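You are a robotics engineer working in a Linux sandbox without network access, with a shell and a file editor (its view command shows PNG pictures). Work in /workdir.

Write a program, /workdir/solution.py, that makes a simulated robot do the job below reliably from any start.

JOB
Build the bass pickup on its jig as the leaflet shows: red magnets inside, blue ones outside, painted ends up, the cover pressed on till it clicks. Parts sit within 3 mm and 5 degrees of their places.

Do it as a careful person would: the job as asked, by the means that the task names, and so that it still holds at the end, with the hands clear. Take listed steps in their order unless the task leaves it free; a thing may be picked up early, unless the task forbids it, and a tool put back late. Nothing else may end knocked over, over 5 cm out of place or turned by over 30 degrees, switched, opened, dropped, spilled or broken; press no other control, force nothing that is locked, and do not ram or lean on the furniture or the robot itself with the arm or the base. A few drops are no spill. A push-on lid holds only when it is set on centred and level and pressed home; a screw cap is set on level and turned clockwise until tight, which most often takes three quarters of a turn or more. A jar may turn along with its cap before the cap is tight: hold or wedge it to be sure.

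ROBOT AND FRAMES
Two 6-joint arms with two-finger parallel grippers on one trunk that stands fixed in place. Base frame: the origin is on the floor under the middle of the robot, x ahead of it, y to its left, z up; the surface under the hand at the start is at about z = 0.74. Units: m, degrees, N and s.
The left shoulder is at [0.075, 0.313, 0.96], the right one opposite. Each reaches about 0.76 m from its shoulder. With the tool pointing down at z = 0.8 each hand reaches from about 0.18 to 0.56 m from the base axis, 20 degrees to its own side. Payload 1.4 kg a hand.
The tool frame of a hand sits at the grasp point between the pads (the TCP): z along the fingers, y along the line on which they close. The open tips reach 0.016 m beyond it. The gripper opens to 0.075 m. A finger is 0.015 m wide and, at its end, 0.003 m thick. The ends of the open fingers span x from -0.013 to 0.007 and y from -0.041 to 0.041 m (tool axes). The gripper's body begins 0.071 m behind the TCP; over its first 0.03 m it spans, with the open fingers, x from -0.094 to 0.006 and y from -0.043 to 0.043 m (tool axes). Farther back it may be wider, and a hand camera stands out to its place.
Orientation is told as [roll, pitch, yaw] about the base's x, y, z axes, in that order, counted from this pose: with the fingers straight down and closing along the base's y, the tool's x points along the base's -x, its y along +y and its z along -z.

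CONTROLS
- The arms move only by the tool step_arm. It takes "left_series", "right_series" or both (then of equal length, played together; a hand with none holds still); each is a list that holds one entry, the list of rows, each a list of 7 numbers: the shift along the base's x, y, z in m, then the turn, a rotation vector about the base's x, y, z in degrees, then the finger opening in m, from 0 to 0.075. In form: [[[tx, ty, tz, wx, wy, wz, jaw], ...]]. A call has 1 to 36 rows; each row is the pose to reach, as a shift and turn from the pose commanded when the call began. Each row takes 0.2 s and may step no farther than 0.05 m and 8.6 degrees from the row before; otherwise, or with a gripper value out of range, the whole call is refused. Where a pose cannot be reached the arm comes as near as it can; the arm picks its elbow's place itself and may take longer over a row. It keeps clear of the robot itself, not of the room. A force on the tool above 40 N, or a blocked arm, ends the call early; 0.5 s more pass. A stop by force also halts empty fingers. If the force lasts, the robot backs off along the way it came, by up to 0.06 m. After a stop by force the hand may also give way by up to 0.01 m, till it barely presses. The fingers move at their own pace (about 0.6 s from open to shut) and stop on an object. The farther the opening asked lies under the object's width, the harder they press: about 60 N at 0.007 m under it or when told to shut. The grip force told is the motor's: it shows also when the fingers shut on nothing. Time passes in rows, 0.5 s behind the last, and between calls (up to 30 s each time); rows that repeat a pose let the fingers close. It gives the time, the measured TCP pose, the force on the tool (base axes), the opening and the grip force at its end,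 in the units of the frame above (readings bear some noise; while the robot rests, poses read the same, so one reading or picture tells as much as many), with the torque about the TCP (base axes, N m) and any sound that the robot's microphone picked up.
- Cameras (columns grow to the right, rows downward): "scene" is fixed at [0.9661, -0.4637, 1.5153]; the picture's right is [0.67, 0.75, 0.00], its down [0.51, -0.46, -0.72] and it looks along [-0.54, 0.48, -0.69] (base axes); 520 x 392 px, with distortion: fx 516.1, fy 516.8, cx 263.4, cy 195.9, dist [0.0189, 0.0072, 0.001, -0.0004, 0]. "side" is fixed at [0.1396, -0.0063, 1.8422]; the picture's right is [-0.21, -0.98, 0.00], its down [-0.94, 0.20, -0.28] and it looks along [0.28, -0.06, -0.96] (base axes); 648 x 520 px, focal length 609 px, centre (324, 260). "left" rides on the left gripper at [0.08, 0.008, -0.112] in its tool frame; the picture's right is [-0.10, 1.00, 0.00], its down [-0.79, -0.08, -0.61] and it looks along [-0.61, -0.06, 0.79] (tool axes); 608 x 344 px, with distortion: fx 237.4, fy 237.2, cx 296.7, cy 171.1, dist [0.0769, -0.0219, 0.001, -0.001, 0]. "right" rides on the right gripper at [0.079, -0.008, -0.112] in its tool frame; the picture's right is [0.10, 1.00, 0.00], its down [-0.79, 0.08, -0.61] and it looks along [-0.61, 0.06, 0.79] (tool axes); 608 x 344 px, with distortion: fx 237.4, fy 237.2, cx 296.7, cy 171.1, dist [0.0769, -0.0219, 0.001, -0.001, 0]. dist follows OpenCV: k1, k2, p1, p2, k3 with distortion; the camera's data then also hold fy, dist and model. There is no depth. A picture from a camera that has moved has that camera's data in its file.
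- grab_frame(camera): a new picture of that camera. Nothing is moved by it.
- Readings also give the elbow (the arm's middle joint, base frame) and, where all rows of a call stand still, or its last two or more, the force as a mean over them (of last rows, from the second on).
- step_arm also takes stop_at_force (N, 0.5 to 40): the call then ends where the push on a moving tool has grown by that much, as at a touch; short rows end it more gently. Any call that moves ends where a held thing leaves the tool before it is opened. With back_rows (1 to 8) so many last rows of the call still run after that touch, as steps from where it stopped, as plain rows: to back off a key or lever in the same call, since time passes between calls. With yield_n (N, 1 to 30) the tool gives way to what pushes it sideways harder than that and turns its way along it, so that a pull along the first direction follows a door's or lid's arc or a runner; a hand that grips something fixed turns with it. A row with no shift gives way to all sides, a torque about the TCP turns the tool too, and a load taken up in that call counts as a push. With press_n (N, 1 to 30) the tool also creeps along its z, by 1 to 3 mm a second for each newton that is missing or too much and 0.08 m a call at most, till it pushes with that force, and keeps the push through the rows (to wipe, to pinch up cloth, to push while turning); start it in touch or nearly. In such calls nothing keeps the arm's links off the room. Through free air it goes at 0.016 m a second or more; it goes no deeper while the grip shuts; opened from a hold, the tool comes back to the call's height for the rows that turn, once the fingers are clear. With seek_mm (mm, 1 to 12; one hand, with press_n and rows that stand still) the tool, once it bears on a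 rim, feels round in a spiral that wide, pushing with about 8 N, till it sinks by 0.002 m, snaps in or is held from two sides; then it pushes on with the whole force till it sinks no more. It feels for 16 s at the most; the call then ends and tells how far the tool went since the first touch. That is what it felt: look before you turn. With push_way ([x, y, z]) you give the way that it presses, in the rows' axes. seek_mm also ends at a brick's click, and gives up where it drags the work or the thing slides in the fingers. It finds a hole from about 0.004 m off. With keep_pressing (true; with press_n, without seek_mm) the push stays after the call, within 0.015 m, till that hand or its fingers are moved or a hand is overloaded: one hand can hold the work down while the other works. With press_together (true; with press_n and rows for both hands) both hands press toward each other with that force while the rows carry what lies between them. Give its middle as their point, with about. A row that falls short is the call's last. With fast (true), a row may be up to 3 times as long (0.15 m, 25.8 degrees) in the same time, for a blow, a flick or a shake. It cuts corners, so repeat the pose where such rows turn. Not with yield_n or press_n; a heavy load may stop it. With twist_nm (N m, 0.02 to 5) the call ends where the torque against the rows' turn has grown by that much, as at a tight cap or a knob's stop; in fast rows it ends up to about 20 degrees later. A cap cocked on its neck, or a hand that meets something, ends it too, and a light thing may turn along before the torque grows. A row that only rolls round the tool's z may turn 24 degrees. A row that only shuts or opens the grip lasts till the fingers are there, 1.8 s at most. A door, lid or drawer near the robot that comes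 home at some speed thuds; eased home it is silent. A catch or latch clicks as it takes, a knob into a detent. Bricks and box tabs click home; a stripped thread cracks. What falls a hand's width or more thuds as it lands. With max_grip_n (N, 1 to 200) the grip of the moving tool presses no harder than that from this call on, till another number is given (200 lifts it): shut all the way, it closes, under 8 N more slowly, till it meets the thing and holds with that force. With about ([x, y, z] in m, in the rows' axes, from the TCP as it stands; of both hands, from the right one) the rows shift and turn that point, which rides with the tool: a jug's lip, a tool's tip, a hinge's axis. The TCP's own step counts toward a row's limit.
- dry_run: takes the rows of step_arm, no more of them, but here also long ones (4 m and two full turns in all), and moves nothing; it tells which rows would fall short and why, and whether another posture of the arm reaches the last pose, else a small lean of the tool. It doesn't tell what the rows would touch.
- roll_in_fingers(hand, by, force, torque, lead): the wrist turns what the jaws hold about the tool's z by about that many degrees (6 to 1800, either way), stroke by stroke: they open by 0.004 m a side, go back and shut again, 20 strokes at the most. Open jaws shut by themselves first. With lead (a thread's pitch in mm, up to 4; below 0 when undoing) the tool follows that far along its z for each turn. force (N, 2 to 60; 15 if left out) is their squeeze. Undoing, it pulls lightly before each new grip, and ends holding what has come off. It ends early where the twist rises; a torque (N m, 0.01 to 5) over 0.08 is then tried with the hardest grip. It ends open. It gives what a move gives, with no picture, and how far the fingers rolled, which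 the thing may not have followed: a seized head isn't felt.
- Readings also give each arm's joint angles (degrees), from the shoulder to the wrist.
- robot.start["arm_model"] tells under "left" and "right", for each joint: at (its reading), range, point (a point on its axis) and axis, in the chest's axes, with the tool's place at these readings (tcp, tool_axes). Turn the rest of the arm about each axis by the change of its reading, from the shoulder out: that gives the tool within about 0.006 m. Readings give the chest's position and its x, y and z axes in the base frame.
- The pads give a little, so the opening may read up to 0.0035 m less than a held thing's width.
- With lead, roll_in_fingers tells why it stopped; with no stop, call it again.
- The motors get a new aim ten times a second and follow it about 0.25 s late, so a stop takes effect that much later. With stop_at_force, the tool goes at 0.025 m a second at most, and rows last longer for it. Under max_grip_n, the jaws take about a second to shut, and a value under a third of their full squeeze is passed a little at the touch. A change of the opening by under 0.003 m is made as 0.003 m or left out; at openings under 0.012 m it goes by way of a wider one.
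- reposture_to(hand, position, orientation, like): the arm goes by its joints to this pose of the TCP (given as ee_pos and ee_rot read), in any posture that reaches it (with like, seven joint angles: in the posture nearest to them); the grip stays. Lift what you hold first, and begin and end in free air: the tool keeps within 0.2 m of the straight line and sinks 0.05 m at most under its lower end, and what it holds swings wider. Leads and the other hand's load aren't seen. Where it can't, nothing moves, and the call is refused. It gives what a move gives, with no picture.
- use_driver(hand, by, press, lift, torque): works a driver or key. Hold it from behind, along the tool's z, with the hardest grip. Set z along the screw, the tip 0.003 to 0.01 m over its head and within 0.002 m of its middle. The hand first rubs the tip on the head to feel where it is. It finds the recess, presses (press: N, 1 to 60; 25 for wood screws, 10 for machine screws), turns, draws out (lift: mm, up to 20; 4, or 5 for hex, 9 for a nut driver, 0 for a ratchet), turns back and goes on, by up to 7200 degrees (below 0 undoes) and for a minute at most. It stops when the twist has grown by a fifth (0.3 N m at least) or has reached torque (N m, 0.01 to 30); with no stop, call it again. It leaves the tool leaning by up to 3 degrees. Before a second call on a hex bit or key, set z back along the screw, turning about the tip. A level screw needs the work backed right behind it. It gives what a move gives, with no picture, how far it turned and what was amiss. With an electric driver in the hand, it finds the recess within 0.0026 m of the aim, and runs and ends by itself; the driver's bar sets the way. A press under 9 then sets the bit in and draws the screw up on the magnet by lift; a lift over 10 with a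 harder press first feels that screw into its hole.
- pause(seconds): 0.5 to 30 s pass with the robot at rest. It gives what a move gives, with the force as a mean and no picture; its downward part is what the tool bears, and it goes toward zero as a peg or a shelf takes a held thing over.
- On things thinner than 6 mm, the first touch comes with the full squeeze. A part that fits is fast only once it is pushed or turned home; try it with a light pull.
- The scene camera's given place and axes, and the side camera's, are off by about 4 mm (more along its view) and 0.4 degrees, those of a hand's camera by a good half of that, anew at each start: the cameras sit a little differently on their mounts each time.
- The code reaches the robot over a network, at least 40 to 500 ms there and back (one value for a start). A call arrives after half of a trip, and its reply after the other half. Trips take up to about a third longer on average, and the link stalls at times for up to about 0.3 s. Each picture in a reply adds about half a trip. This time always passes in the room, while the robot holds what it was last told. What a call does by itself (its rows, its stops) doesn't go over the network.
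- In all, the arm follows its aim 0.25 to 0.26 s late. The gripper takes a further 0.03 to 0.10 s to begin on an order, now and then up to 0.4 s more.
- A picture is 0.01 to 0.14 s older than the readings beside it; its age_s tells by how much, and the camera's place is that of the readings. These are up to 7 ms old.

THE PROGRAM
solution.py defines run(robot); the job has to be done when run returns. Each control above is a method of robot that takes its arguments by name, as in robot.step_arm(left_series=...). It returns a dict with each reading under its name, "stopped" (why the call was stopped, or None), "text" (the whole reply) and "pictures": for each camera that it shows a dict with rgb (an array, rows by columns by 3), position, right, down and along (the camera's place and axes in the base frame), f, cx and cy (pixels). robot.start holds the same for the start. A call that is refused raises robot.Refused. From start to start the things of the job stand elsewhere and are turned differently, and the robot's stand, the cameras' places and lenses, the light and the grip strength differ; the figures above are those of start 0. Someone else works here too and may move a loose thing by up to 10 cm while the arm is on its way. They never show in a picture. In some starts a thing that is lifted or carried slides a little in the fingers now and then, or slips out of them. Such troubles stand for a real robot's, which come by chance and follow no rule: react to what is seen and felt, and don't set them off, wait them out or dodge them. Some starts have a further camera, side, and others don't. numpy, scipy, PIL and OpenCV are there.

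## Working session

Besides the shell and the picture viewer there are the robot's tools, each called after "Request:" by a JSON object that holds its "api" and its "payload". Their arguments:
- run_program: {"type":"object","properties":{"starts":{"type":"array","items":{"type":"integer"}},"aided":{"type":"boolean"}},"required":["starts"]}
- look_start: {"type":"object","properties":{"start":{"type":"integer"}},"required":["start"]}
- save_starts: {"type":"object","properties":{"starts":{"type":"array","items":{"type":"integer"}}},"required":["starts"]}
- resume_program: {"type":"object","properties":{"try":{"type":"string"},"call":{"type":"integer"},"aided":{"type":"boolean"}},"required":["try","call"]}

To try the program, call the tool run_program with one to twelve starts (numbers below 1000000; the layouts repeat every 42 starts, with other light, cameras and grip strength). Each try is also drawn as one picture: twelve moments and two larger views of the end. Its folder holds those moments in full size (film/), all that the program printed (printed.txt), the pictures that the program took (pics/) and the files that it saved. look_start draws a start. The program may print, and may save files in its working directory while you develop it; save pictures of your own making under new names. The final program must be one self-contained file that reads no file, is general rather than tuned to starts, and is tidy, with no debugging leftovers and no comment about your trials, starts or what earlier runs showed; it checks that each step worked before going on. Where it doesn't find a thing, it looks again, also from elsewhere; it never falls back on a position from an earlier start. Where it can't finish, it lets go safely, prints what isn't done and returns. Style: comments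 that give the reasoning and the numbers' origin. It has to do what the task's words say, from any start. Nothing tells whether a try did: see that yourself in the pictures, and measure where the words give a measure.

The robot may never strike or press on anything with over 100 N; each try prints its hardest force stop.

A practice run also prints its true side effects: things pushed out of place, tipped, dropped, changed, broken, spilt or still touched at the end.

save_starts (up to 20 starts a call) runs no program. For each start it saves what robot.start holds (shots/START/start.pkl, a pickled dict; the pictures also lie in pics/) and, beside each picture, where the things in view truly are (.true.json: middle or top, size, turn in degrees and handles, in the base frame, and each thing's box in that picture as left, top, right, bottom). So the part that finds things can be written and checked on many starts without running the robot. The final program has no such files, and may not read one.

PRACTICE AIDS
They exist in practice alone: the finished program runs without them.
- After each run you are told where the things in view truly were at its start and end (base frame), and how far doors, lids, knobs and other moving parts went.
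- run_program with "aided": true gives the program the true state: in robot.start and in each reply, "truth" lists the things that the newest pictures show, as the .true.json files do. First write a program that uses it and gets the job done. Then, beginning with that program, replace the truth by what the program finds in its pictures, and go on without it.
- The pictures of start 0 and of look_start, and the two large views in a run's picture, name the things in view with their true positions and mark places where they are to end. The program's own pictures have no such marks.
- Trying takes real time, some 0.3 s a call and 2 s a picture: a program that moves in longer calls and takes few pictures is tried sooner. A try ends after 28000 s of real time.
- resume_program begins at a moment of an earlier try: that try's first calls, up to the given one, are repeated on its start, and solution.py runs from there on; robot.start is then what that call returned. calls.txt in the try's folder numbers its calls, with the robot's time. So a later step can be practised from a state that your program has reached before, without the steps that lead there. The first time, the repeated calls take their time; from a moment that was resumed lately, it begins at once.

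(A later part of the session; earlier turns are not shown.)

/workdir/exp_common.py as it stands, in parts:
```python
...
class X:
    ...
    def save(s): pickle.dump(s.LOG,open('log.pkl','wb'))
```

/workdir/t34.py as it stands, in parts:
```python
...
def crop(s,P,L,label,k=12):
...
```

View /workdir/runs/044_start243/film.png

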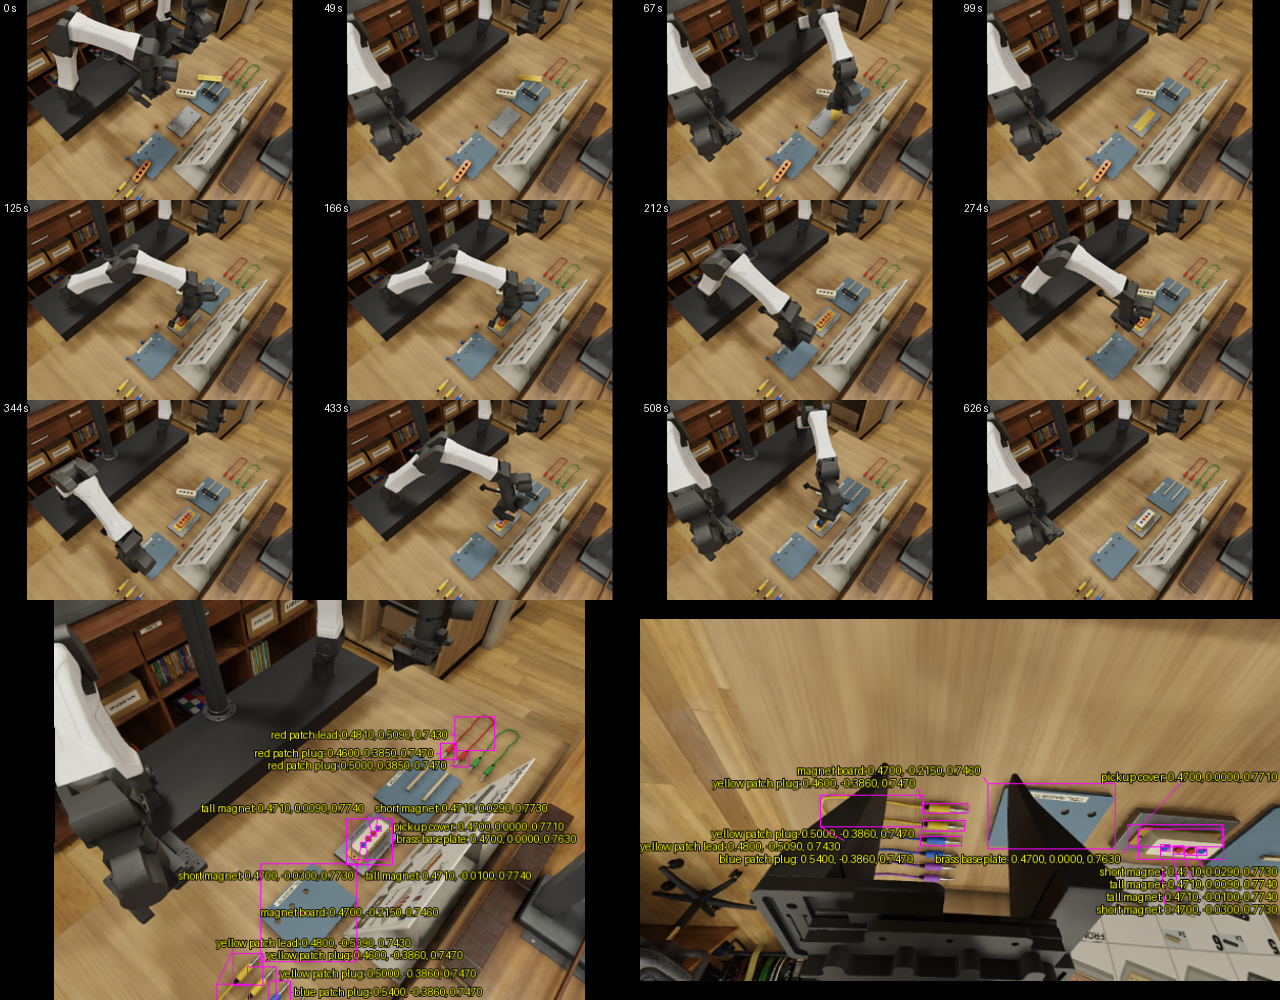

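View /workdir/runs/044_start242/film.png

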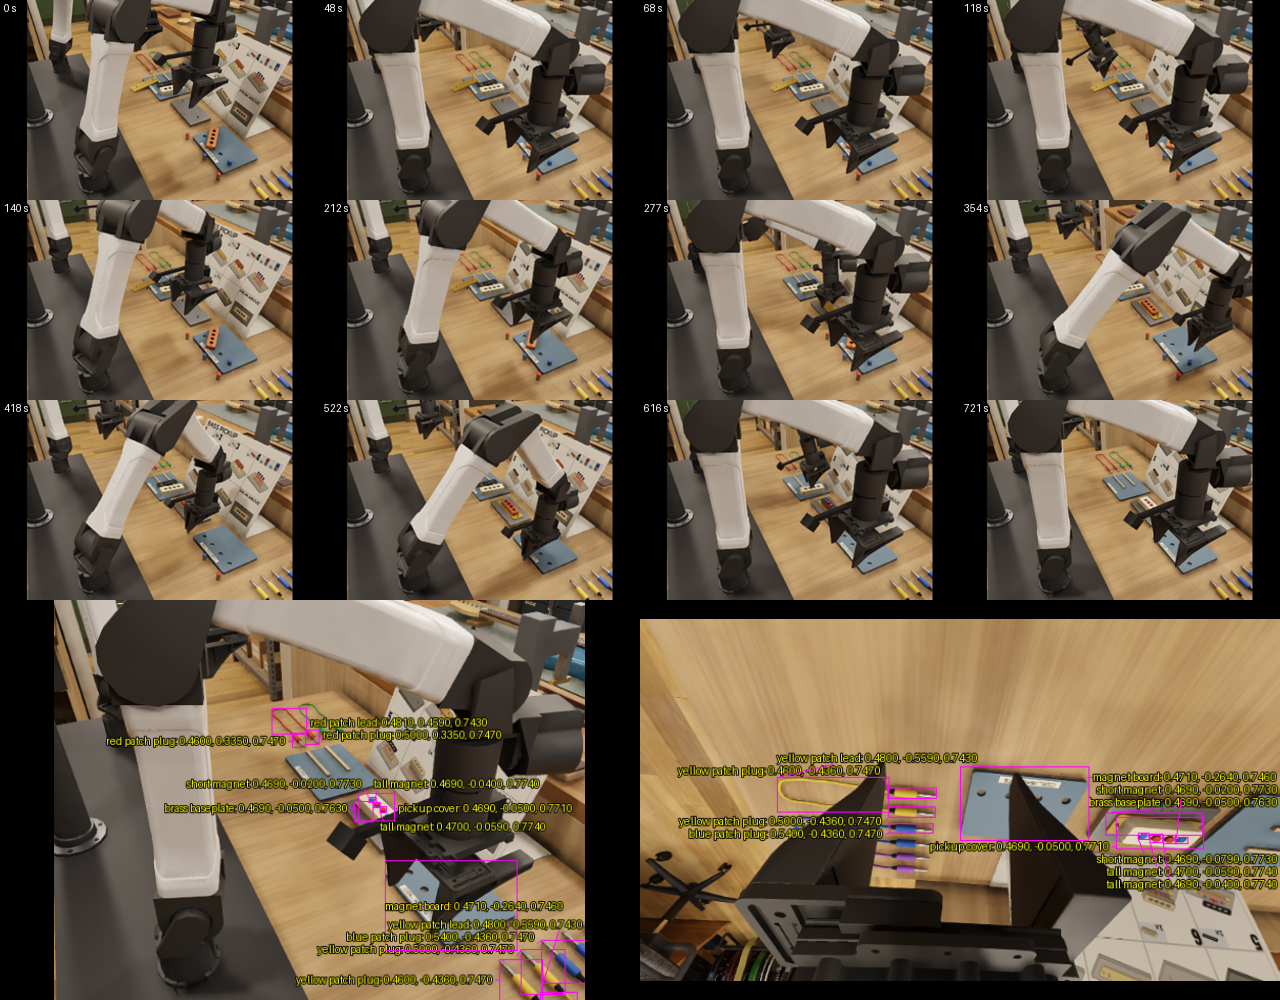

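```bash
cd /workdir && cp solution.py frozen/solution_044.py 2>/dev/null; ls runs/044_start243 runs/044_start243/film; ls runs/044_start243/pics | head -20; cat runs/044_start243/printed.txt; head -60 runs/044_start242/calls.txt | cut -c1-160
```

```text
runs/044_start243:
calls.txt
film
film.png
pics
printed.txt
solution.py

runs/044_start243/film:
00_0s.png
01_49s.png
02_67s.png
03_99s.png
04_125s.png
05_166s.png
06_212s.png
07_274s.png
08_344s.png
09_433s.png
10_508s.png
11_626s.png
000_left.json
000_left.png
000_right.json
000_right.png
000_scene.json
000_scene.png
000_side.json
000_side.png
003_left.json
003_left.png
006_left.json
006_left.png
008_left.json
008_left.png
013_right.json
013_right.png
016_right.json
016_right.png
018_right.json
018_right.png
The pickup is built and its cover has clicked.
1 1.0 s reposture_to
2 3.8 s step_arm
3 3.9 s grab_frame
4 7.2 s step_arm
5 7.2 s grab_frame
6 10.4 s step_arm
7 10.5 s grab_frame
8 14.4 s step_arm
9 15.2 s reposture_to
10 17.5 s step_arm
11 17.6 s grab_frame
12 21.2 s step_arm
13 21.3 s grab_frame
14 24.8 s step_arm
15 24.9 s grab_frame
16 48.1 s step_arm
17 48.9 s reposture_to
18 52.7 s step_arm
19 52.8 s grab_frame
20 54.4 s step_arm
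21 56.6 s step_arm
22 58.0 s step_arm
23 61.0 s step_arm
24 61.1 s grab_frame
25 64.5 s step_arm
26 64.6 s grab_frame
27 67.9 s step_arm
28 68.0 s grab_frame
29 72.0 s step_arm
30 72.7 s reposture_to
31 76.7 s step_arm
32 76.8 s grab_frame
33 80.5 s step_arm
34 80.5 s grab_frame
35 84.1 s step_arm
36 84.2 s grab_frame
37 111.3 s step_arm
38 112.0 s reposture_to
39 115.9 s step_arm
40 115.9 s grab_frame
41 117.7 s step_arm
42 119.8 s step_arm
43 121.2 s step_arm
44 124.2 s step_arm
45 124.3 s grab_frame
46 127.8 s step_arm
47 127.9 s grab_frame
48 131.5 s step_arm
49 131.5 s grab_frame
50 135.4 s step_arm
51 136.2 s reposture_to
52 140.2 s step_arm
53 140.3 s grab_frame
54 143.7 s step_arm
55 143.8 s grab_frame
56 147.3 s step_arm
57 147.3 s grab_frame
58 179.7 s step_arm
59 180.5 s reposture_to
60 184.3 s step_arm
```

```bash
cd /workdir && ls runs/044_start242/pics | grep png | head -40; sed -n 60,90p runs/044_start242/calls.txt | cut -c1-100; python - <<'E'
from PIL import Image
a=Image.open('runs/044_start243/film/00_0s.png'); b=Image.open('runs/044_start243/film/11_626s.png'); print(a.size)
W,H=a.size
box=(int(W*.28),int(H*.75),int(W*.56),H)
im=Image.new('RGB',((box[2]-box[0])*4*2,(box[3]-box[1])*4))
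for i,x in enumerate((a,b)): im.paste(x.crop(box).resize(((box[2]-box[0])*4,(box[3]-box[1])*4),Image.LANCZOS),(i*(box[2]-box[0])*4,0))
im.save('v/plug.png')
E
```

```text
000_left.png
000_right.png
000_scene.png
000_side.png
003_left.png
006_left.png
008_left.png
013_right.png
016_right.png
018_right.png
023_left.png
030_left.png
032_left.png
035_left.png
040_right.png
042_right.png
045_right.png
050_left.png
057_left.png
059_left.png
062_left.png
067_right.png
069_right.png
071_right.png
076_left.png
082_left.png
084_left.png
087_left.png
091_right.png
094_right.png
096_right.png
101_left.png
103_left.png
105_left.png
109_left.png
111_left.png
113_left.png
115_left.png
117_left.png
120_left.png
60 184.3 s step_arm
61 184.6 s grab_frame
62 186.3 s step_arm
63 188.5 s step_arm
64 189.9 s step_arm
65 193.1 s step_arm
66 193.1 s grab_frame
67 196.6 s step_arm
68 196.6 s grab_frame
69 199.9 s step_arm
70 199.9 s grab_frame
71 203.7 s step_arm
72 204.5 s reposture_to
73 208.5 s step_arm
74 208.6 s grab_frame
75 212.1 s step_arm
76 212.1 s grab_frame
77 215.4 s step_arm
78 215.5 s grab_frame
79 247.7 s step_arm
80 248.5 s reposture_to
81 252.3 s step_arm
82 252.4 s grab_frame
83 255.2 s step_arm
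84 255.2 s grab_frame
85 257.3 s step_arm
86 257.3 s grab_frame
87 258.9 s step_arm
88 261.1 s step_arm
89 261.2 s grab_frame
90 266.9 s step_arm
(640, 400)
```

View /workdir/v/plug.png

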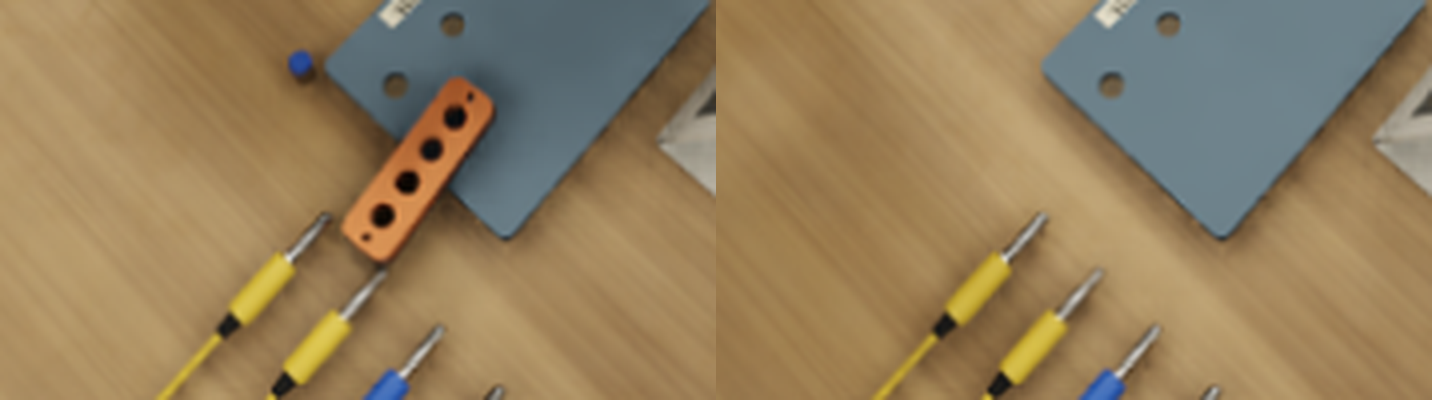

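```bash
cd /workdir && sed -n 420,860p solution.py
```

```text
    def _tones(self, wood):
        """Each pixel's colour relative to the wood. The wood's hue is taken from a picture that
        is mostly table and then handed on; its brightness follows the camera's exposure."""
        red, green, blue = np.log(cv2.GaussianBlur(self.image, (0, 0), 0.7) + 4).transpose(2, 0, 1)
        tones = np.dstack([red - green, blue - green, green])
        open_tones = tones[self.clear > 0]
        if wood is None:
            wood = np.median(open_tones[open_tones[:, 0] - open_tones[:, 1] > 0.25], 0)
        wooden = open_tones[(np.abs(open_tones - wood) < (0.07, 0.12, 0.7)).all(1)]
        if len(wooden) > 5000:
            wood = np.r_[wood[:2], np.percentile(wooden[:, 2], 65)]
        red, blue, green = (tones - wood).astype(np.float32).transpose(2, 0, 1)
        return np.dstack([red, blue, red + 0.65 * blue, green]), wood

    def likeness(self, colour):
        """How well each pixel matches a colour, from 0 to 1."""
        if colour not in self._likeness:
            low, high = np.float32(COLOURS[colour]).T
            inside = np.minimum(self.tones - low, high - self.tones) / COLOUR_SOFTNESS
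            self._likeness[colour] = np.clip(0.5 + 0.5 * inside.min(2), 0, 1) * self.clear
        return self._likeness[colour]

    def shows(self, points, blockers=()):
        """Which points (camera axes) are in the picture and behind neither the gripper nor one
        of the blockers (shape, pose in the camera), each taken as a box."""
        shown = (sample(self.clear, self.project(points)) > 0.99) & (points[:, 2] > 30)
        shown &= (points[:, :2] ** 2).sum(1) < 2.9 * points[:, 2] ** 2
        for shape, pose in blockers:
            back = inv(pose)
            rays = points @ back[:3, :3].T + 1e-9
            low, high = shape.corners(1.5)[[0, -1]] + [0.5 * UP, -0.7 * UP]
            a, b = (low - back[:3, 3]) / rays, (high - back[:3, 3]) / rays
            enter, leave = np.minimum(a, b).max(1), np.maximum(a, b).min(1)
            shown &= ~((enter < leave) & (enter < 1) & (leave > 0))
        return shown

    def outline(self, shape, pose, blockers=()):
        """The shape's edge points in sight: in its own axes, their pixels, the edge's normal in the
        picture, their weights, the share they make of all that face the camera, and the side of
        each normal that lies outside the shape."""
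        local, along, face_a, face_b, wall = np.split(shape.edges[:, :15], 5, 1)
        crease, foot = shape.edges[:, 15:].T > 0
        to_eye = inv(pose)[:3, 3] - local
        sees_a, sees_b = (face_a * to_eye).sum(1) > 0, (face_b * to_eye).sum(1) > 0
        pixels = self.project(apply(pose, local))
        run = self.project(apply(pose, local + 0.1 * along)) - pixels
        normals = run[:, ::-1] * (1, -1) / (norm(run, axis=1, keepdims=True) + 1e-9)
        # Rims less than 3.5 pixels apart blur into one edge, which lies less surely at the upper one.
        apart = np.abs(((self.project(apply(pose, local + wall)) - pixels) * normals).sum(1)) * sees_b
        merged = (apart < 3.5) & (apart > 0)
        weights = np.where(merged, 1 / (1 + (apart / 0.8) ** 2), np.where(foot, 0.3, 1.0))
        facing = ((sees_a != sees_b) | (sees_a & crease)) & ~(merged & foot)
        points = apply(pose, local)
        keep = facing & self.shows(points, blockers)
        beyond = self.project(apply(pose, local + face_a + face_b)) - pixels
        outward = np.sign((beyond * normals).sum(1)) * (sees_a != sees_b)
        return local[keep], pixels[keep], normals[keep], weights[keep], keep.sum() / max(facing.sum(), 1), outward[keep]

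    def edge_offsets(self, pixels, normals, reach):
        """How far along each normal the likeliest edge lies, and its steepness (levels per pixel)."""
        offsets = np.arange(-reach - 3, reach + 3.01, 0.5)
        sideways = np.array([-1.0, 0.0, 1.0])[:, None, None] * (normals[:, ::-1] * (1, -1))
        lines = (pixels + sideways)[:, :, None] + offsets[:, None] * normals[:, None]
        profiles = sample(self.image, lines, cv2.INTER_CUBIC, cv2.BORDER_REPLICATE).mean(0)
        steep = 2 * norm(gaussian_filter1d(profiles, 1.4, axis=1, order=1), axis=2)[:, 5:-5]
        offsets = offsets[6:-6]
        before, here, after = steep[:, :-2], steep[:, 1:-1], steep[:, 2:]
        peaks = here * ((here >= before) & (here > after))
        best = np.arange(len(pixels)), (peaks * np.exp(-0.5 * (offsets / reach) ** 2)).argmax(1)
        bend = np.minimum(before[best] - 2 * here[best] + after[best], -1e-6)
        return offsets[best[1]] + np.clip(0.25 * (before[best] - after[best]) / bend, -0.25, 0.25), peaks[best]

    def facing(self, surface, pose, blockers):
        """Those of the points (with normals) that are in sight."""
        points, normals = np.split(surface, 2, 1)
        return points[(((inv(pose)[:3, 3] - points) * normals).sum(1) > 0) & self.shows(apply(pose, points), blockers)]

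    def colour_at(self, colour, poses, points):
        if colour is None or len(points) == 0:
            return 0.5
        return sample(self.likeness(colour), self.project(apply(poses, points))).mean(-1)

    def search(self, shape, pose, covariance, blockers):
        """The pose, within the covariance, that best fits the patch of colour and the blurred
        edges. Found by drawing many poses and narrowing in on the best of them. The colour
        pulls from afar and so leads at first; the edges are more exact and take over."""
        random = np.random.default_rng(0)
        mean, scatter, stiffness = np.zeros(6), 1.5 * covariance, inv(covariance)
        for count, lead in zip((900, 600, 500, 400, 300, 300, 250, 200, 200, 150, 150, 150), np.linspace(1, 0.2, 12)):
            middle = pose @ from_twist(mean)
            local, _, normals = self.outline(shape, middle, blockers)[:3]
            if len(local) < 8:
                break
            local, (across, down) = local[::1 + len(local) // 110], normals[::1 + len(local) // 110].T
            twists = mean + random.standard_normal((count, 6)) @ np.linalg.cholesky(scatter).T
            poses = pose @ from_twist(twists)
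            xx, xy, yy = np.moveaxis(sample(self.slopes, self.project(apply(poses, local))), -1, 0)
            steep = np.sqrt(np.abs(xx * across ** 2 + 2 * xy * across * down + yy * down ** 2))
            inside, outside = (self.colour_at(shape.tint, poses, self.facing(surface, middle, blockers))
                               for surface in (shape.skin, shape.halo))
            surprise = ((twists @ stiffness) * twists).sum(1)
            scores = (steep / (steep + 8)).mean(1) + lead * (inside - outside) - 0.004 * surprise
            best = twists[np.argsort(-scores)[:max(count // 20, 20)]]
            mean, scatter = best.mean(0), 0.75 * np.cov(best.T) + 0.25 * scatter
        return pose @ from_twist(mean)

    def polish(self, shape, start, expected, covariance, blockers):
        """Robust least squares on the edges from the start pose, held toward the expected one.
        The outline's swell is a seventh unknown, lest it pass for nearness."""
        pose, nudges = start, np.eye(6) * [0.01, 0.01, 0.01, 1e-4, 1e-4, 1e-4]
        stiffness = block_diag(inv(covariance), shape.swell ** -2)
        for reach in (3.0, 2.0, 1.5, 1.5):
            local, pixels, normals, weights, seen, outward = self.outline(shape, pose, blockers)
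            if len(local) < 8:
                return Fit(expected)
            offsets, steep = self.edge_offsets(pixels, normals, reach)
            moved = self.project(apply(pose @ from_twist(nudges), local)) - pixels
            slopes = np.c_[(moved * normals).sum(2).T / np.diag(nudges), outward]
            # Neighbouring points share their errors, so all together count as 30 of 0.25 pixel.
            trust = weights * np.clip((steep - 3) / 9, 0, 1) * min(1, 30 / len(local)) / 0.25 ** 2
            prior, change = np.r_[to_twist(inv(expected) @ pose), 0], np.zeros(7)
            for width in reach * np.array([0.6, 0.4, 0.3, 0.25, 0.25]):
                robust = trust / (1 + ((offsets - slopes @ change) / width) ** 2)
                told = slopes.T @ (slopes * robust[:, None])
                change = np.linalg.solve(told + stiffness, slopes.T @ (robust * offsets) - stiffness @ prior)
            pose = pose @ from_twist(change[:6])
        information = told[:6, :6] - np.outer(told[6, :6], told[6, :6]) / (told + stiffness)[6, 6]
        found = (np.abs(offsets - slopes @ change) < 0.5 + 0.3 / np.sqrt(weights)) & (steep > 4)
        colour = self.colour_at(shape.tint, pose, self.facing(shape.skin, pose, blockers))
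        return Fit(pose, information, np.average(found, weights=np.sqrt(weights)), colour, seen)

    def fit(self, shape, expected, covariance, blockers=()):
        """Measures a shape that is expected at a pose (camera axes) with that covariance. Its long
        sides fit wherever it lies along them, so a near fit is enough only within the polish's reach."""
        near = self.polish(shape, expected, expected, covariance, blockers)
        if near.seen == 0 or near.edges > 0.9 and np.trace(covariance[:3, :3]) < 3:
            return near
        far = self.polish(shape, self.search(shape, expected, covariance, blockers), expected, covariance, blockers)
        return far if far.merit > near.merit else near

    def spots(self, colour):
        """The middles of lone patches of a colour that have about the size of a magnet's end, and
        a mask of those that are twice as long: the patch plugs nearby have the magnets' colours."""
        likeness = self.likeness(colour)
        count, labels, boxes, middles = cv2.connectedComponentsWithStats((likeness > 0.5).astype(np.uint8))
        spots, streaks = [], []
        for label in range(1, count):
            if boxes[label, 4] < 6:
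                continue
            rows, columns = np.nonzero(labels == label)
            middle = self.ground(middles[label], TABLE + 18)
            sight = self.pose[:3, 3] - middle
            across = np.cross(sight, self.pose[:3, 1]) / norm(np.cross(sight, self.pose[:3, 1]))
            axes = self.pixels(middle + [across, np.cross(sight, across) / norm(sight)]) - middles[label]
            extent = 4 * np.sqrt(np.linalg.eigvalsh(np.cov((np.c_[columns, rows] @ inv(axes)).T)).clip(0))
            if 8 < extent[1] < 18 and extent[0] > 2.5:
                spots.append(middles[label])
            elif extent[1] > 24:
                streaks.append(label)
        return np.array(spots).reshape(-1, 2), cv2.dilate(np.float32(np.isin(labels, streaks)), np.ones((3, 3)))


def top_view(views, colour, height):
    """A map of the table at a height: +1 where the views show the colour, -1 where they show
    bare wood, -0.3 for other things (which may lie on top) and 0 where none of them sees."""
    total, count = np.zeros(PLAN.shape[:2], np.float32), np.zeros(PLAN.shape[:2], np.float32)
    for view in views:
        pixels = view.pixels(np.dstack([PLAN, np.full(PLAN.shape[:2], height)]))
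        total += sample(1.3 * view.likeness(colour) - 0.7 * view.likeness("wood") - 0.3 * view.clear, pixels)
        count += sample(view.clear, pixels)
    return total / np.maximum(count, 1)


def patches(views, shape, height, count, free=True):
    """The level poses at that height in which the shape's top best covers its tint, with
    something else all round it, best first. Their y points away from the robot, as the boards'
    does. free: the cells in which it may lie."""
    length, width, thickness = shape.size
    plan = np.where(free, top_view(views, shape.tint, height + thickness), -0.3)
    radius = int((np.hypot(length, width) / 2 + 14) / PLAN_STEP)
    x, y = np.mgrid[-radius:radius + 1, -radius:radius + 1] * PLAN_STEP
    yaws, scores = np.arange(-180, 0, 7.5) * DEG, []
    for yaw in yaws:
        outside = np.maximum(np.abs(x * np.cos(yaw) + y * np.sin(yaw)) - length / 2,
                             np.abs(y * np.cos(yaw) - x * np.sin(yaw)) - width / 2)
        body, rim = (outside < -1) & (outside > -25), (outside > 2) & (outside < 12)
        scores.append(cv2.filter2D(plan, -1, body / body.sum(), borderType=cv2.BORDER_CONSTANT)
                      - cv2.filter2D(plan.clip(-0.4), -1, rim / rim.sum(), borderType=cv2.BORDER_CONSTANT))
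    best, turn, found = np.max(scores, 0) * free, np.argmax(scores, 0), []
    while len(found) < count and best.max() > 0.25:
        cell = np.unravel_index(best.argmax(), best.shape)
        found.append(flat(*PLAN[cell], height, yaws[turn[cell]]))
        best[norm(PLAN - PLAN[cell], axis=2) < 0.8 * width] = 0
    return found


# ---------------------------------------------------------------- what is believed

class Belief:
    """One Kalman filter over all that is in doubt: the joints' offsets, the things' poses and
    the cameras' poses in the pictures still in use. Each such item has six numbers and a method
    nudge. Whatever is measured in a picture thus also corrects the arm that took it."""

    def __init__(self):
        self.items, self.doubt = [], np.zeros((0, 0))

    def slots(self, item):
        return 6 * self.items.index(item) + np.arange(6)

    def rates(self, *sources):
        rates = np.zeros((6, len(self.doubt)))
        for item, block in sources:
            rates[:, self.slots(item)] = block
        return rates

    def drop(self, item):
        if item in self.items:
            self.doubt = np.delete(np.delete(self.doubt, self.slots(item), 0), self.slots(item), 1)
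            self.items.remove(item)

    def add(self, item, covariance, *sources):
        """Takes in an item with a doubt of its own and that of its sources (item, rates)."""
        self.drop(item)
        rates = self.rates(*sources)
        shared = rates @ self.doubt
        self.doubt = np.block([[self.doubt, shared.T], [shared, shared @ rates.T + covariance]])
        self.items.append(item)

    def loosen(self, item, covariance):
        self.doubt[np.ix_(self.slots(item), self.slots(item))] += covariance

    def fade(self, offsets, kept):
        offsets.values = offsets.values * kept
        self.doubt[self.slots(offsets)] *= kept
        self.doubt[:, self.slots(offsets)] *= kept
        self.loosen(offsets, offsets.covariance * (1 - kept ** 2))

    def between(self, view, thing):
        """How the thing's pose in the view depends on all items, and its covariance. To that
        comes what a fit is off by however sharp the picture, more so from afar."""
        rates = self.rates((thing, np.eye(6)), (view, -carried(view.pose, thing.pose)))
        distance = norm((view.pose - thing.pose)[:3, 3])
        return rates, rates @ self.doubt @ rates.T + spread(0.1, 0.1, 0.2, 0.3, 0.15, 0.1) * (distance / 150) ** 2

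    def learn(self, view, thing, fit):
        """Takes in a fit that was held toward the expected pose with the covariance above."""
        rates, covariance = self.between(view, thing)
        gain, rest = self.doubt @ rates.T, fit.pose
        for _ in range(2):          # twice, as large turns are not quite linear
            weighed = np.linalg.solve(covariance, to_twist(inv(thing.pose) @ view.pose @ rest))
            for item, change in zip(self.items, (gain @ weighed).reshape(-1, 6)):
                item.nudge(change)
            rest = rest @ from_twist((rates @ gain - covariance) @ weighed)
        self.doubt -= gain @ fit.information @ inv(covariance @ fit.information + np.eye(6)) @ gain.T
        self.doubt = (self.doubt + self.doubt.T) / 2


# ---------------------------------------------------------------- the arms

JOINTS = [0, 1, 3, 4, 5, 6]         # of the seven readings the third is no joint

# How far each joint trails its aim while it slides (friction over stiffness), as measured.
LAG = np.array([0.45, 1.35, 0.8, 0.7, 0.72, 0.65]) * DEG
SHOULDER, WRIST = np.eye(6)[1], np.array([0, 0, 0, 1, 1, 1])
STIFFNESS = np.array([80, 80, 80, 10, 10, 10]) * 1000.0     # N mm per radian, from pushes on the table


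class Offsets:
    """What is to be added to the readings of six joints."""

    def __init__(self, covariance):
        self.values, self.covariance = np.zeros(6), covariance

    def nudge(self, change):
        self.values = self.values + change


class Arm:
    """One arm: its kinematics, its camera, and moves that allow for the joints' friction."""

    def __init__(self, robot, name, belief):
        self.robot, self.name, self.belief, self.side = robot, name, belief, 1 if name == "left" else -1
        start = robot.start
        model, chest = start["arm_model"][name], np.eye(4)
        chest[:3, :3], chest[:3, 3] = np.transpose(start["chest axes"]), 1000 * np.array(start["chest position"])
        self.zero, self.limits = (np.array(model[key])[JOINTS] * DEG for key in ("at", "range"))
        self.points = apply(chest, 1000 * np.array(model["point"])[JOINTS])
        self.axes = np.array(model["axis"])[JOINTS] @ chest[:3, :3].T
        self.axes /= norm(self.axes, axis=1, keepdims=True)
        self.generators = np.zeros((6, 4, 4))
        self.generators[:, :3, :3] = np.cross(np.eye(3), self.axes[:, None])
        self.generators[:, :3, 3] = np.cross(self.points, self.axes)
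        self.rest = chest @ rigid(1000 * np.array(model["tcp"]), turn_of(np.transpose(model["tool_axes"])))

        # The readings are off by a few mm but by up to 6 degrees at the fingertips, as the task
        # says. Fixed joint offsets of that effect explain it, but for a share that goes with posture.
        working = np.array([10, 45, 70, 65, 90, 10]) * DEG
        per_twist = inv(self.rates(self.forward(working)[0], working))
        self.bias = Offsets(per_twist @ spread(4, 4, 4, 2.2, 2.8, 3) @ per_twist.T)
        self.sag = Offsets(np.eye(6) * (0.3 * DEG) ** 2)
        for offsets in (self.bias, self.sag):
            belief.add(offsets, offsets.covariance)
        self.snapped = False                # whether a snap has been heard
        self.take_reading(start)
        self.aim, self.last_seen = self.q.copy(), (self.q.copy(), 0.0)
        self.command, self.command_known = self.forward(self.q)[0], False
        self.lags = np.array([LAG, LAG])    # backward and forward
        self.opening, self.wood = 75.0, None
        self.load = self.hold = self.gripped = None     # the part in the hand; its pose on the tool now and at first
        self.told_mounts, self.mount, self.mount_seen = [], None, False
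        self.take_picture(start["pictures"][name])

    # -- kinematics

    def forward(self, q):
        """The tool's pose at joint angles q (... x 6), and each joint's axis and a point on it."""
        pose, axes, points = np.eye(4), [], []
        angles = (q - self.zero)[..., None, None]
        for j, generator in enumerate(self.generators):
            angle = angles[..., j, :, :]
            pose = pose @ (np.eye(4) + np.sin(angle) * generator + (1 - np.cos(angle)) * (generator @ generator))
            axes.append(pose[..., :3, :3] @ self.axes[j])
            points.append(point(pose, self.points[j]))
        return pose @ self.rest, np.stack(axes, -2), np.stack(points, -2)

    def inverse(self, poses, q=None):
        """Joint angles for the pose(s), regardless of limits, and how far they miss (mm).
        Without a first guess it starts from a bent arm that points at the pose. Steps are
        damped by the error itself, lest they fold the elbow over."""
        if q is None:
            reach = poses[..., :2, 3] - self.points[0, :2]
            swing = -np.arctan2(reach[..., 1], reach[..., 0])
            roll = swing + np.arctan2(poses[..., 0, 1], poses[..., 1, 1])
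            q = np.stack(np.broadcast_arrays(swing, 50 * DEG, 75 * DEG, 55 * DEG, 90 * DEG, roll), -1)
        for _ in range(25):
            pose, axes, points = self.forward(q)
            turn = turn_of(poses @ np.swapaxes(pose * [1, 1, 1, 0], -1, -2))
            error = np.concatenate([(poses - pose)[..., :3, 3], 200 * turn], -1)       # turns count at a hand's length
            if np.abs(error).max() < 0.01:
                break
            rates = np.concatenate([np.cross(axes, pose[..., None, :3, 3] - points), 200 * axes], -1)
            damping = (5 + 0.4 * (error ** 2).sum(-1))[..., None, None] * np.eye(6)
            q = q + np.linalg.solve(rates @ np.swapaxes(rates, -1, -2) + damping, rates @ error[..., None])[..., 0]
        return (q + np.pi) % (2 * np.pi) - np.pi, norm(error, axis=-1)

    def true(self, q=None):
        """The true joint angles at the readings q (by default the present ones)."""
        return (self.q if q is None else q) + self.bias.values + self.sag.values

    def pose(self, q=None):
        """Where the tool truly is when the joints read q."""
        return self.forward(self.true(q))[0]

    def rates(self, target, angles):
        """The twist of a pose that rides with the tool, per unit turn of each joint."""
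        _, axes, points = self.forward(angles)
        return np.hstack([np.cross(axes, target[:3, 3] - points) @ target[:3, :3], axes @ target[:3, :3]]).T

    def joints(self, poses, near=None):
        """The readings at which the tool is truly at the pose(s), and the room left to the
        nearest limit in degrees (below 0: out of reach). The elbow is straight at 14 degrees;
        within 12 degrees of that it no longer governs the reach, so that counts as its limit."""
        shift = self.bias.values + self.sag.values
        q, miss = self.inverse(poses, None if near is None else near + shift)
        q = q - shift
        low, high = q + np.minimum(shift, 0), q + np.maximum(shift, 0)      # of reading and true angle
        room = np.minimum(low - self.limits[:, 0], self.limits[:, 1] - high).min(-1)
        room = np.minimum(room, (low[..., 2] - 26 * DEG) / 2)
        return q, np.where(miss < 0.5, room / DEG, -99.0)

    def spheres(self, q, in_tool):
        """Spheres that ride with the tool, in the room, and the wrist's motor on either side."""
        pose, axes, _ = self.forward(self.true(q))
        motors = point(pose, (-44, 0, -166))[..., None, :] + np.array([[-65], [65]]) * axes[..., 4:5, :]
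        middles = np.concatenate([apply(pose, in_tool[:, :3]), motors], -2)
        radii = np.broadcast_to(np.r_[in_tool[:, 3], 36, 36], middles.shape[:-1])
        return np.concatenate([middles, radii[..., None]], -1)

    # -- readings and pictures

    def call(self, control, **arguments):
        try:
            return getattr(self.robot, control)(**arguments)
        except self.robot.Refused as refusal:
            raise Trouble(f"{control} was refused: {refusal}") from None

    def take_reading(self, reply):
        self.reply = reply
        self.q = np.array(reply[self.name + "_joint angles"])[JOINTS] * DEG
        self.gap = 1000 * reply[self.name + "_finger_gap"]
        self.snapped |= bool(re.search("heard:.*(snap|click)", reply.get("text", "")))

    def take_picture(self, picture):
        """The camera's place, as told with a picture, shows whether a joint has slipped since the
        last reading. Its told place on the tool is the mean of all so far. It truly sits a few mm
        off that; its picture of the wide open fingers tells by how much."""
        axes = np.transpose([picture["right"], picture["down"], picture["along"]])
        camera = rigid(1000 * np.array(picture["position"]), turn_of(axes))
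        tool = self.forward(self.q)[0]
        self.told_mounts.append(to_twist(inv(tool) @ camera))
        told = from_twist(np.mean(self.told_mounts, 0))
        rates, doubt = self.rates(tool, self.q), spread(0.4, 0.4, 0.4, 0.03, 0.03, 0.03) / (0.15 * DEG) ** 2
        self.q = self.q + rates.T @ np.linalg.solve(rates @ rates.T + doubt, to_twist(inv(tool) @ camera @ inv(told)))
        if not self.mount_seen:
            fit = View(picture).fit(finger_shape(self.gap), inv(told), spread(2.5, 2.5, 2.5, 0.1, 0.1, 0.1))
            self.mount_seen = self.gap > 70 and fit.edges > 0.85
            self.mount = inv(fit.pose) if self.mount_seen else told

    def look(self):
        """Takes a picture. The share of the offsets that goes with posture and load fades as
        these change; the baseplate's weight about doubles it."""
        picture = self.call("grab_frame", camera=self.name)["pictures"][self.name]
        self.take_picture(picture)
        (q, weight), self.last_seen = self.last_seen, (self.q.copy(), self.weight)
        self.sag.covariance = np.eye(6) * ((0.3 + 0.13 * self.weight) * DEG) ** 2
        change = 0.015 + np.abs(self.q - q).max() / (40 * DEG) + abs(self.weight - weight) / 2
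        self.belief.fade(self.sag, np.exp(-change))
        view = View(picture, (self.mount, self.gap), self.wood)
        view.pose, self.wood = self.pose() @ self.mount, view.wood
        rates = self.rates(view.pose, self.true())
        self.belief.add(view, spread(0.05, 0.05, 0.05, 0.01, 0.01, 0.01), (self.bias, rates), (self.sag, rates))
        return view

    # -- moves

    def send(self, aims, **options):
        """Gives the joints these aims, one per row. Returns whether all rows ran."""
        chain = [self.aim]
        for aim in aims:            # a row may be 50 mm and 8.6 degrees long
            step = to_twist(inv(self.forward(chain[-1])[0]) @ self.forward(aim)[0])
            count = int(max(norm(step[:3]) / 45, norm(step[3:]) / (7.5 * DEG))) + 1
            chain += list(np.linspace(chain[-1], aim, count + 1)[1:])
        chain = np.array(chain[1:])
        while len(chain):           # a call has 36 rows at most, and its turns stay unambiguous
            poses = self.forward(chain[:36])[0]
            turns = turn_of(poses @ inv(self.command)) / DEG
            count = np.r_[norm(turns, axis=1) > 100, True].argmax()
            rows = np.c_[(poses - self.command)[:, :3, 3] / 1000, turns, np.full(len(poses), self.opening / 1000)]
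            self.take_reading(self.call("step_arm", **{self.name + "_series": [rows[:count].tolist()]}, **options))
            self.aim, self.command, chain = chain[count - 1], poses[count - 1], chain[count:]
```

```bash
cd /workdir && python - <<'E'
from PIL import Image
names=['003_left','006_left','023_left','050_left','076_left','101_left']
im=Image.new('RGB',(608*2,344*3))
for i,n in enumerate(names): im.paste(Image.open(f'runs/044_start242/pics/{n}.png'),(608*(i%2),344*(i//2)))
im.save('v/m.png')
E
```

```text
(no output)
```

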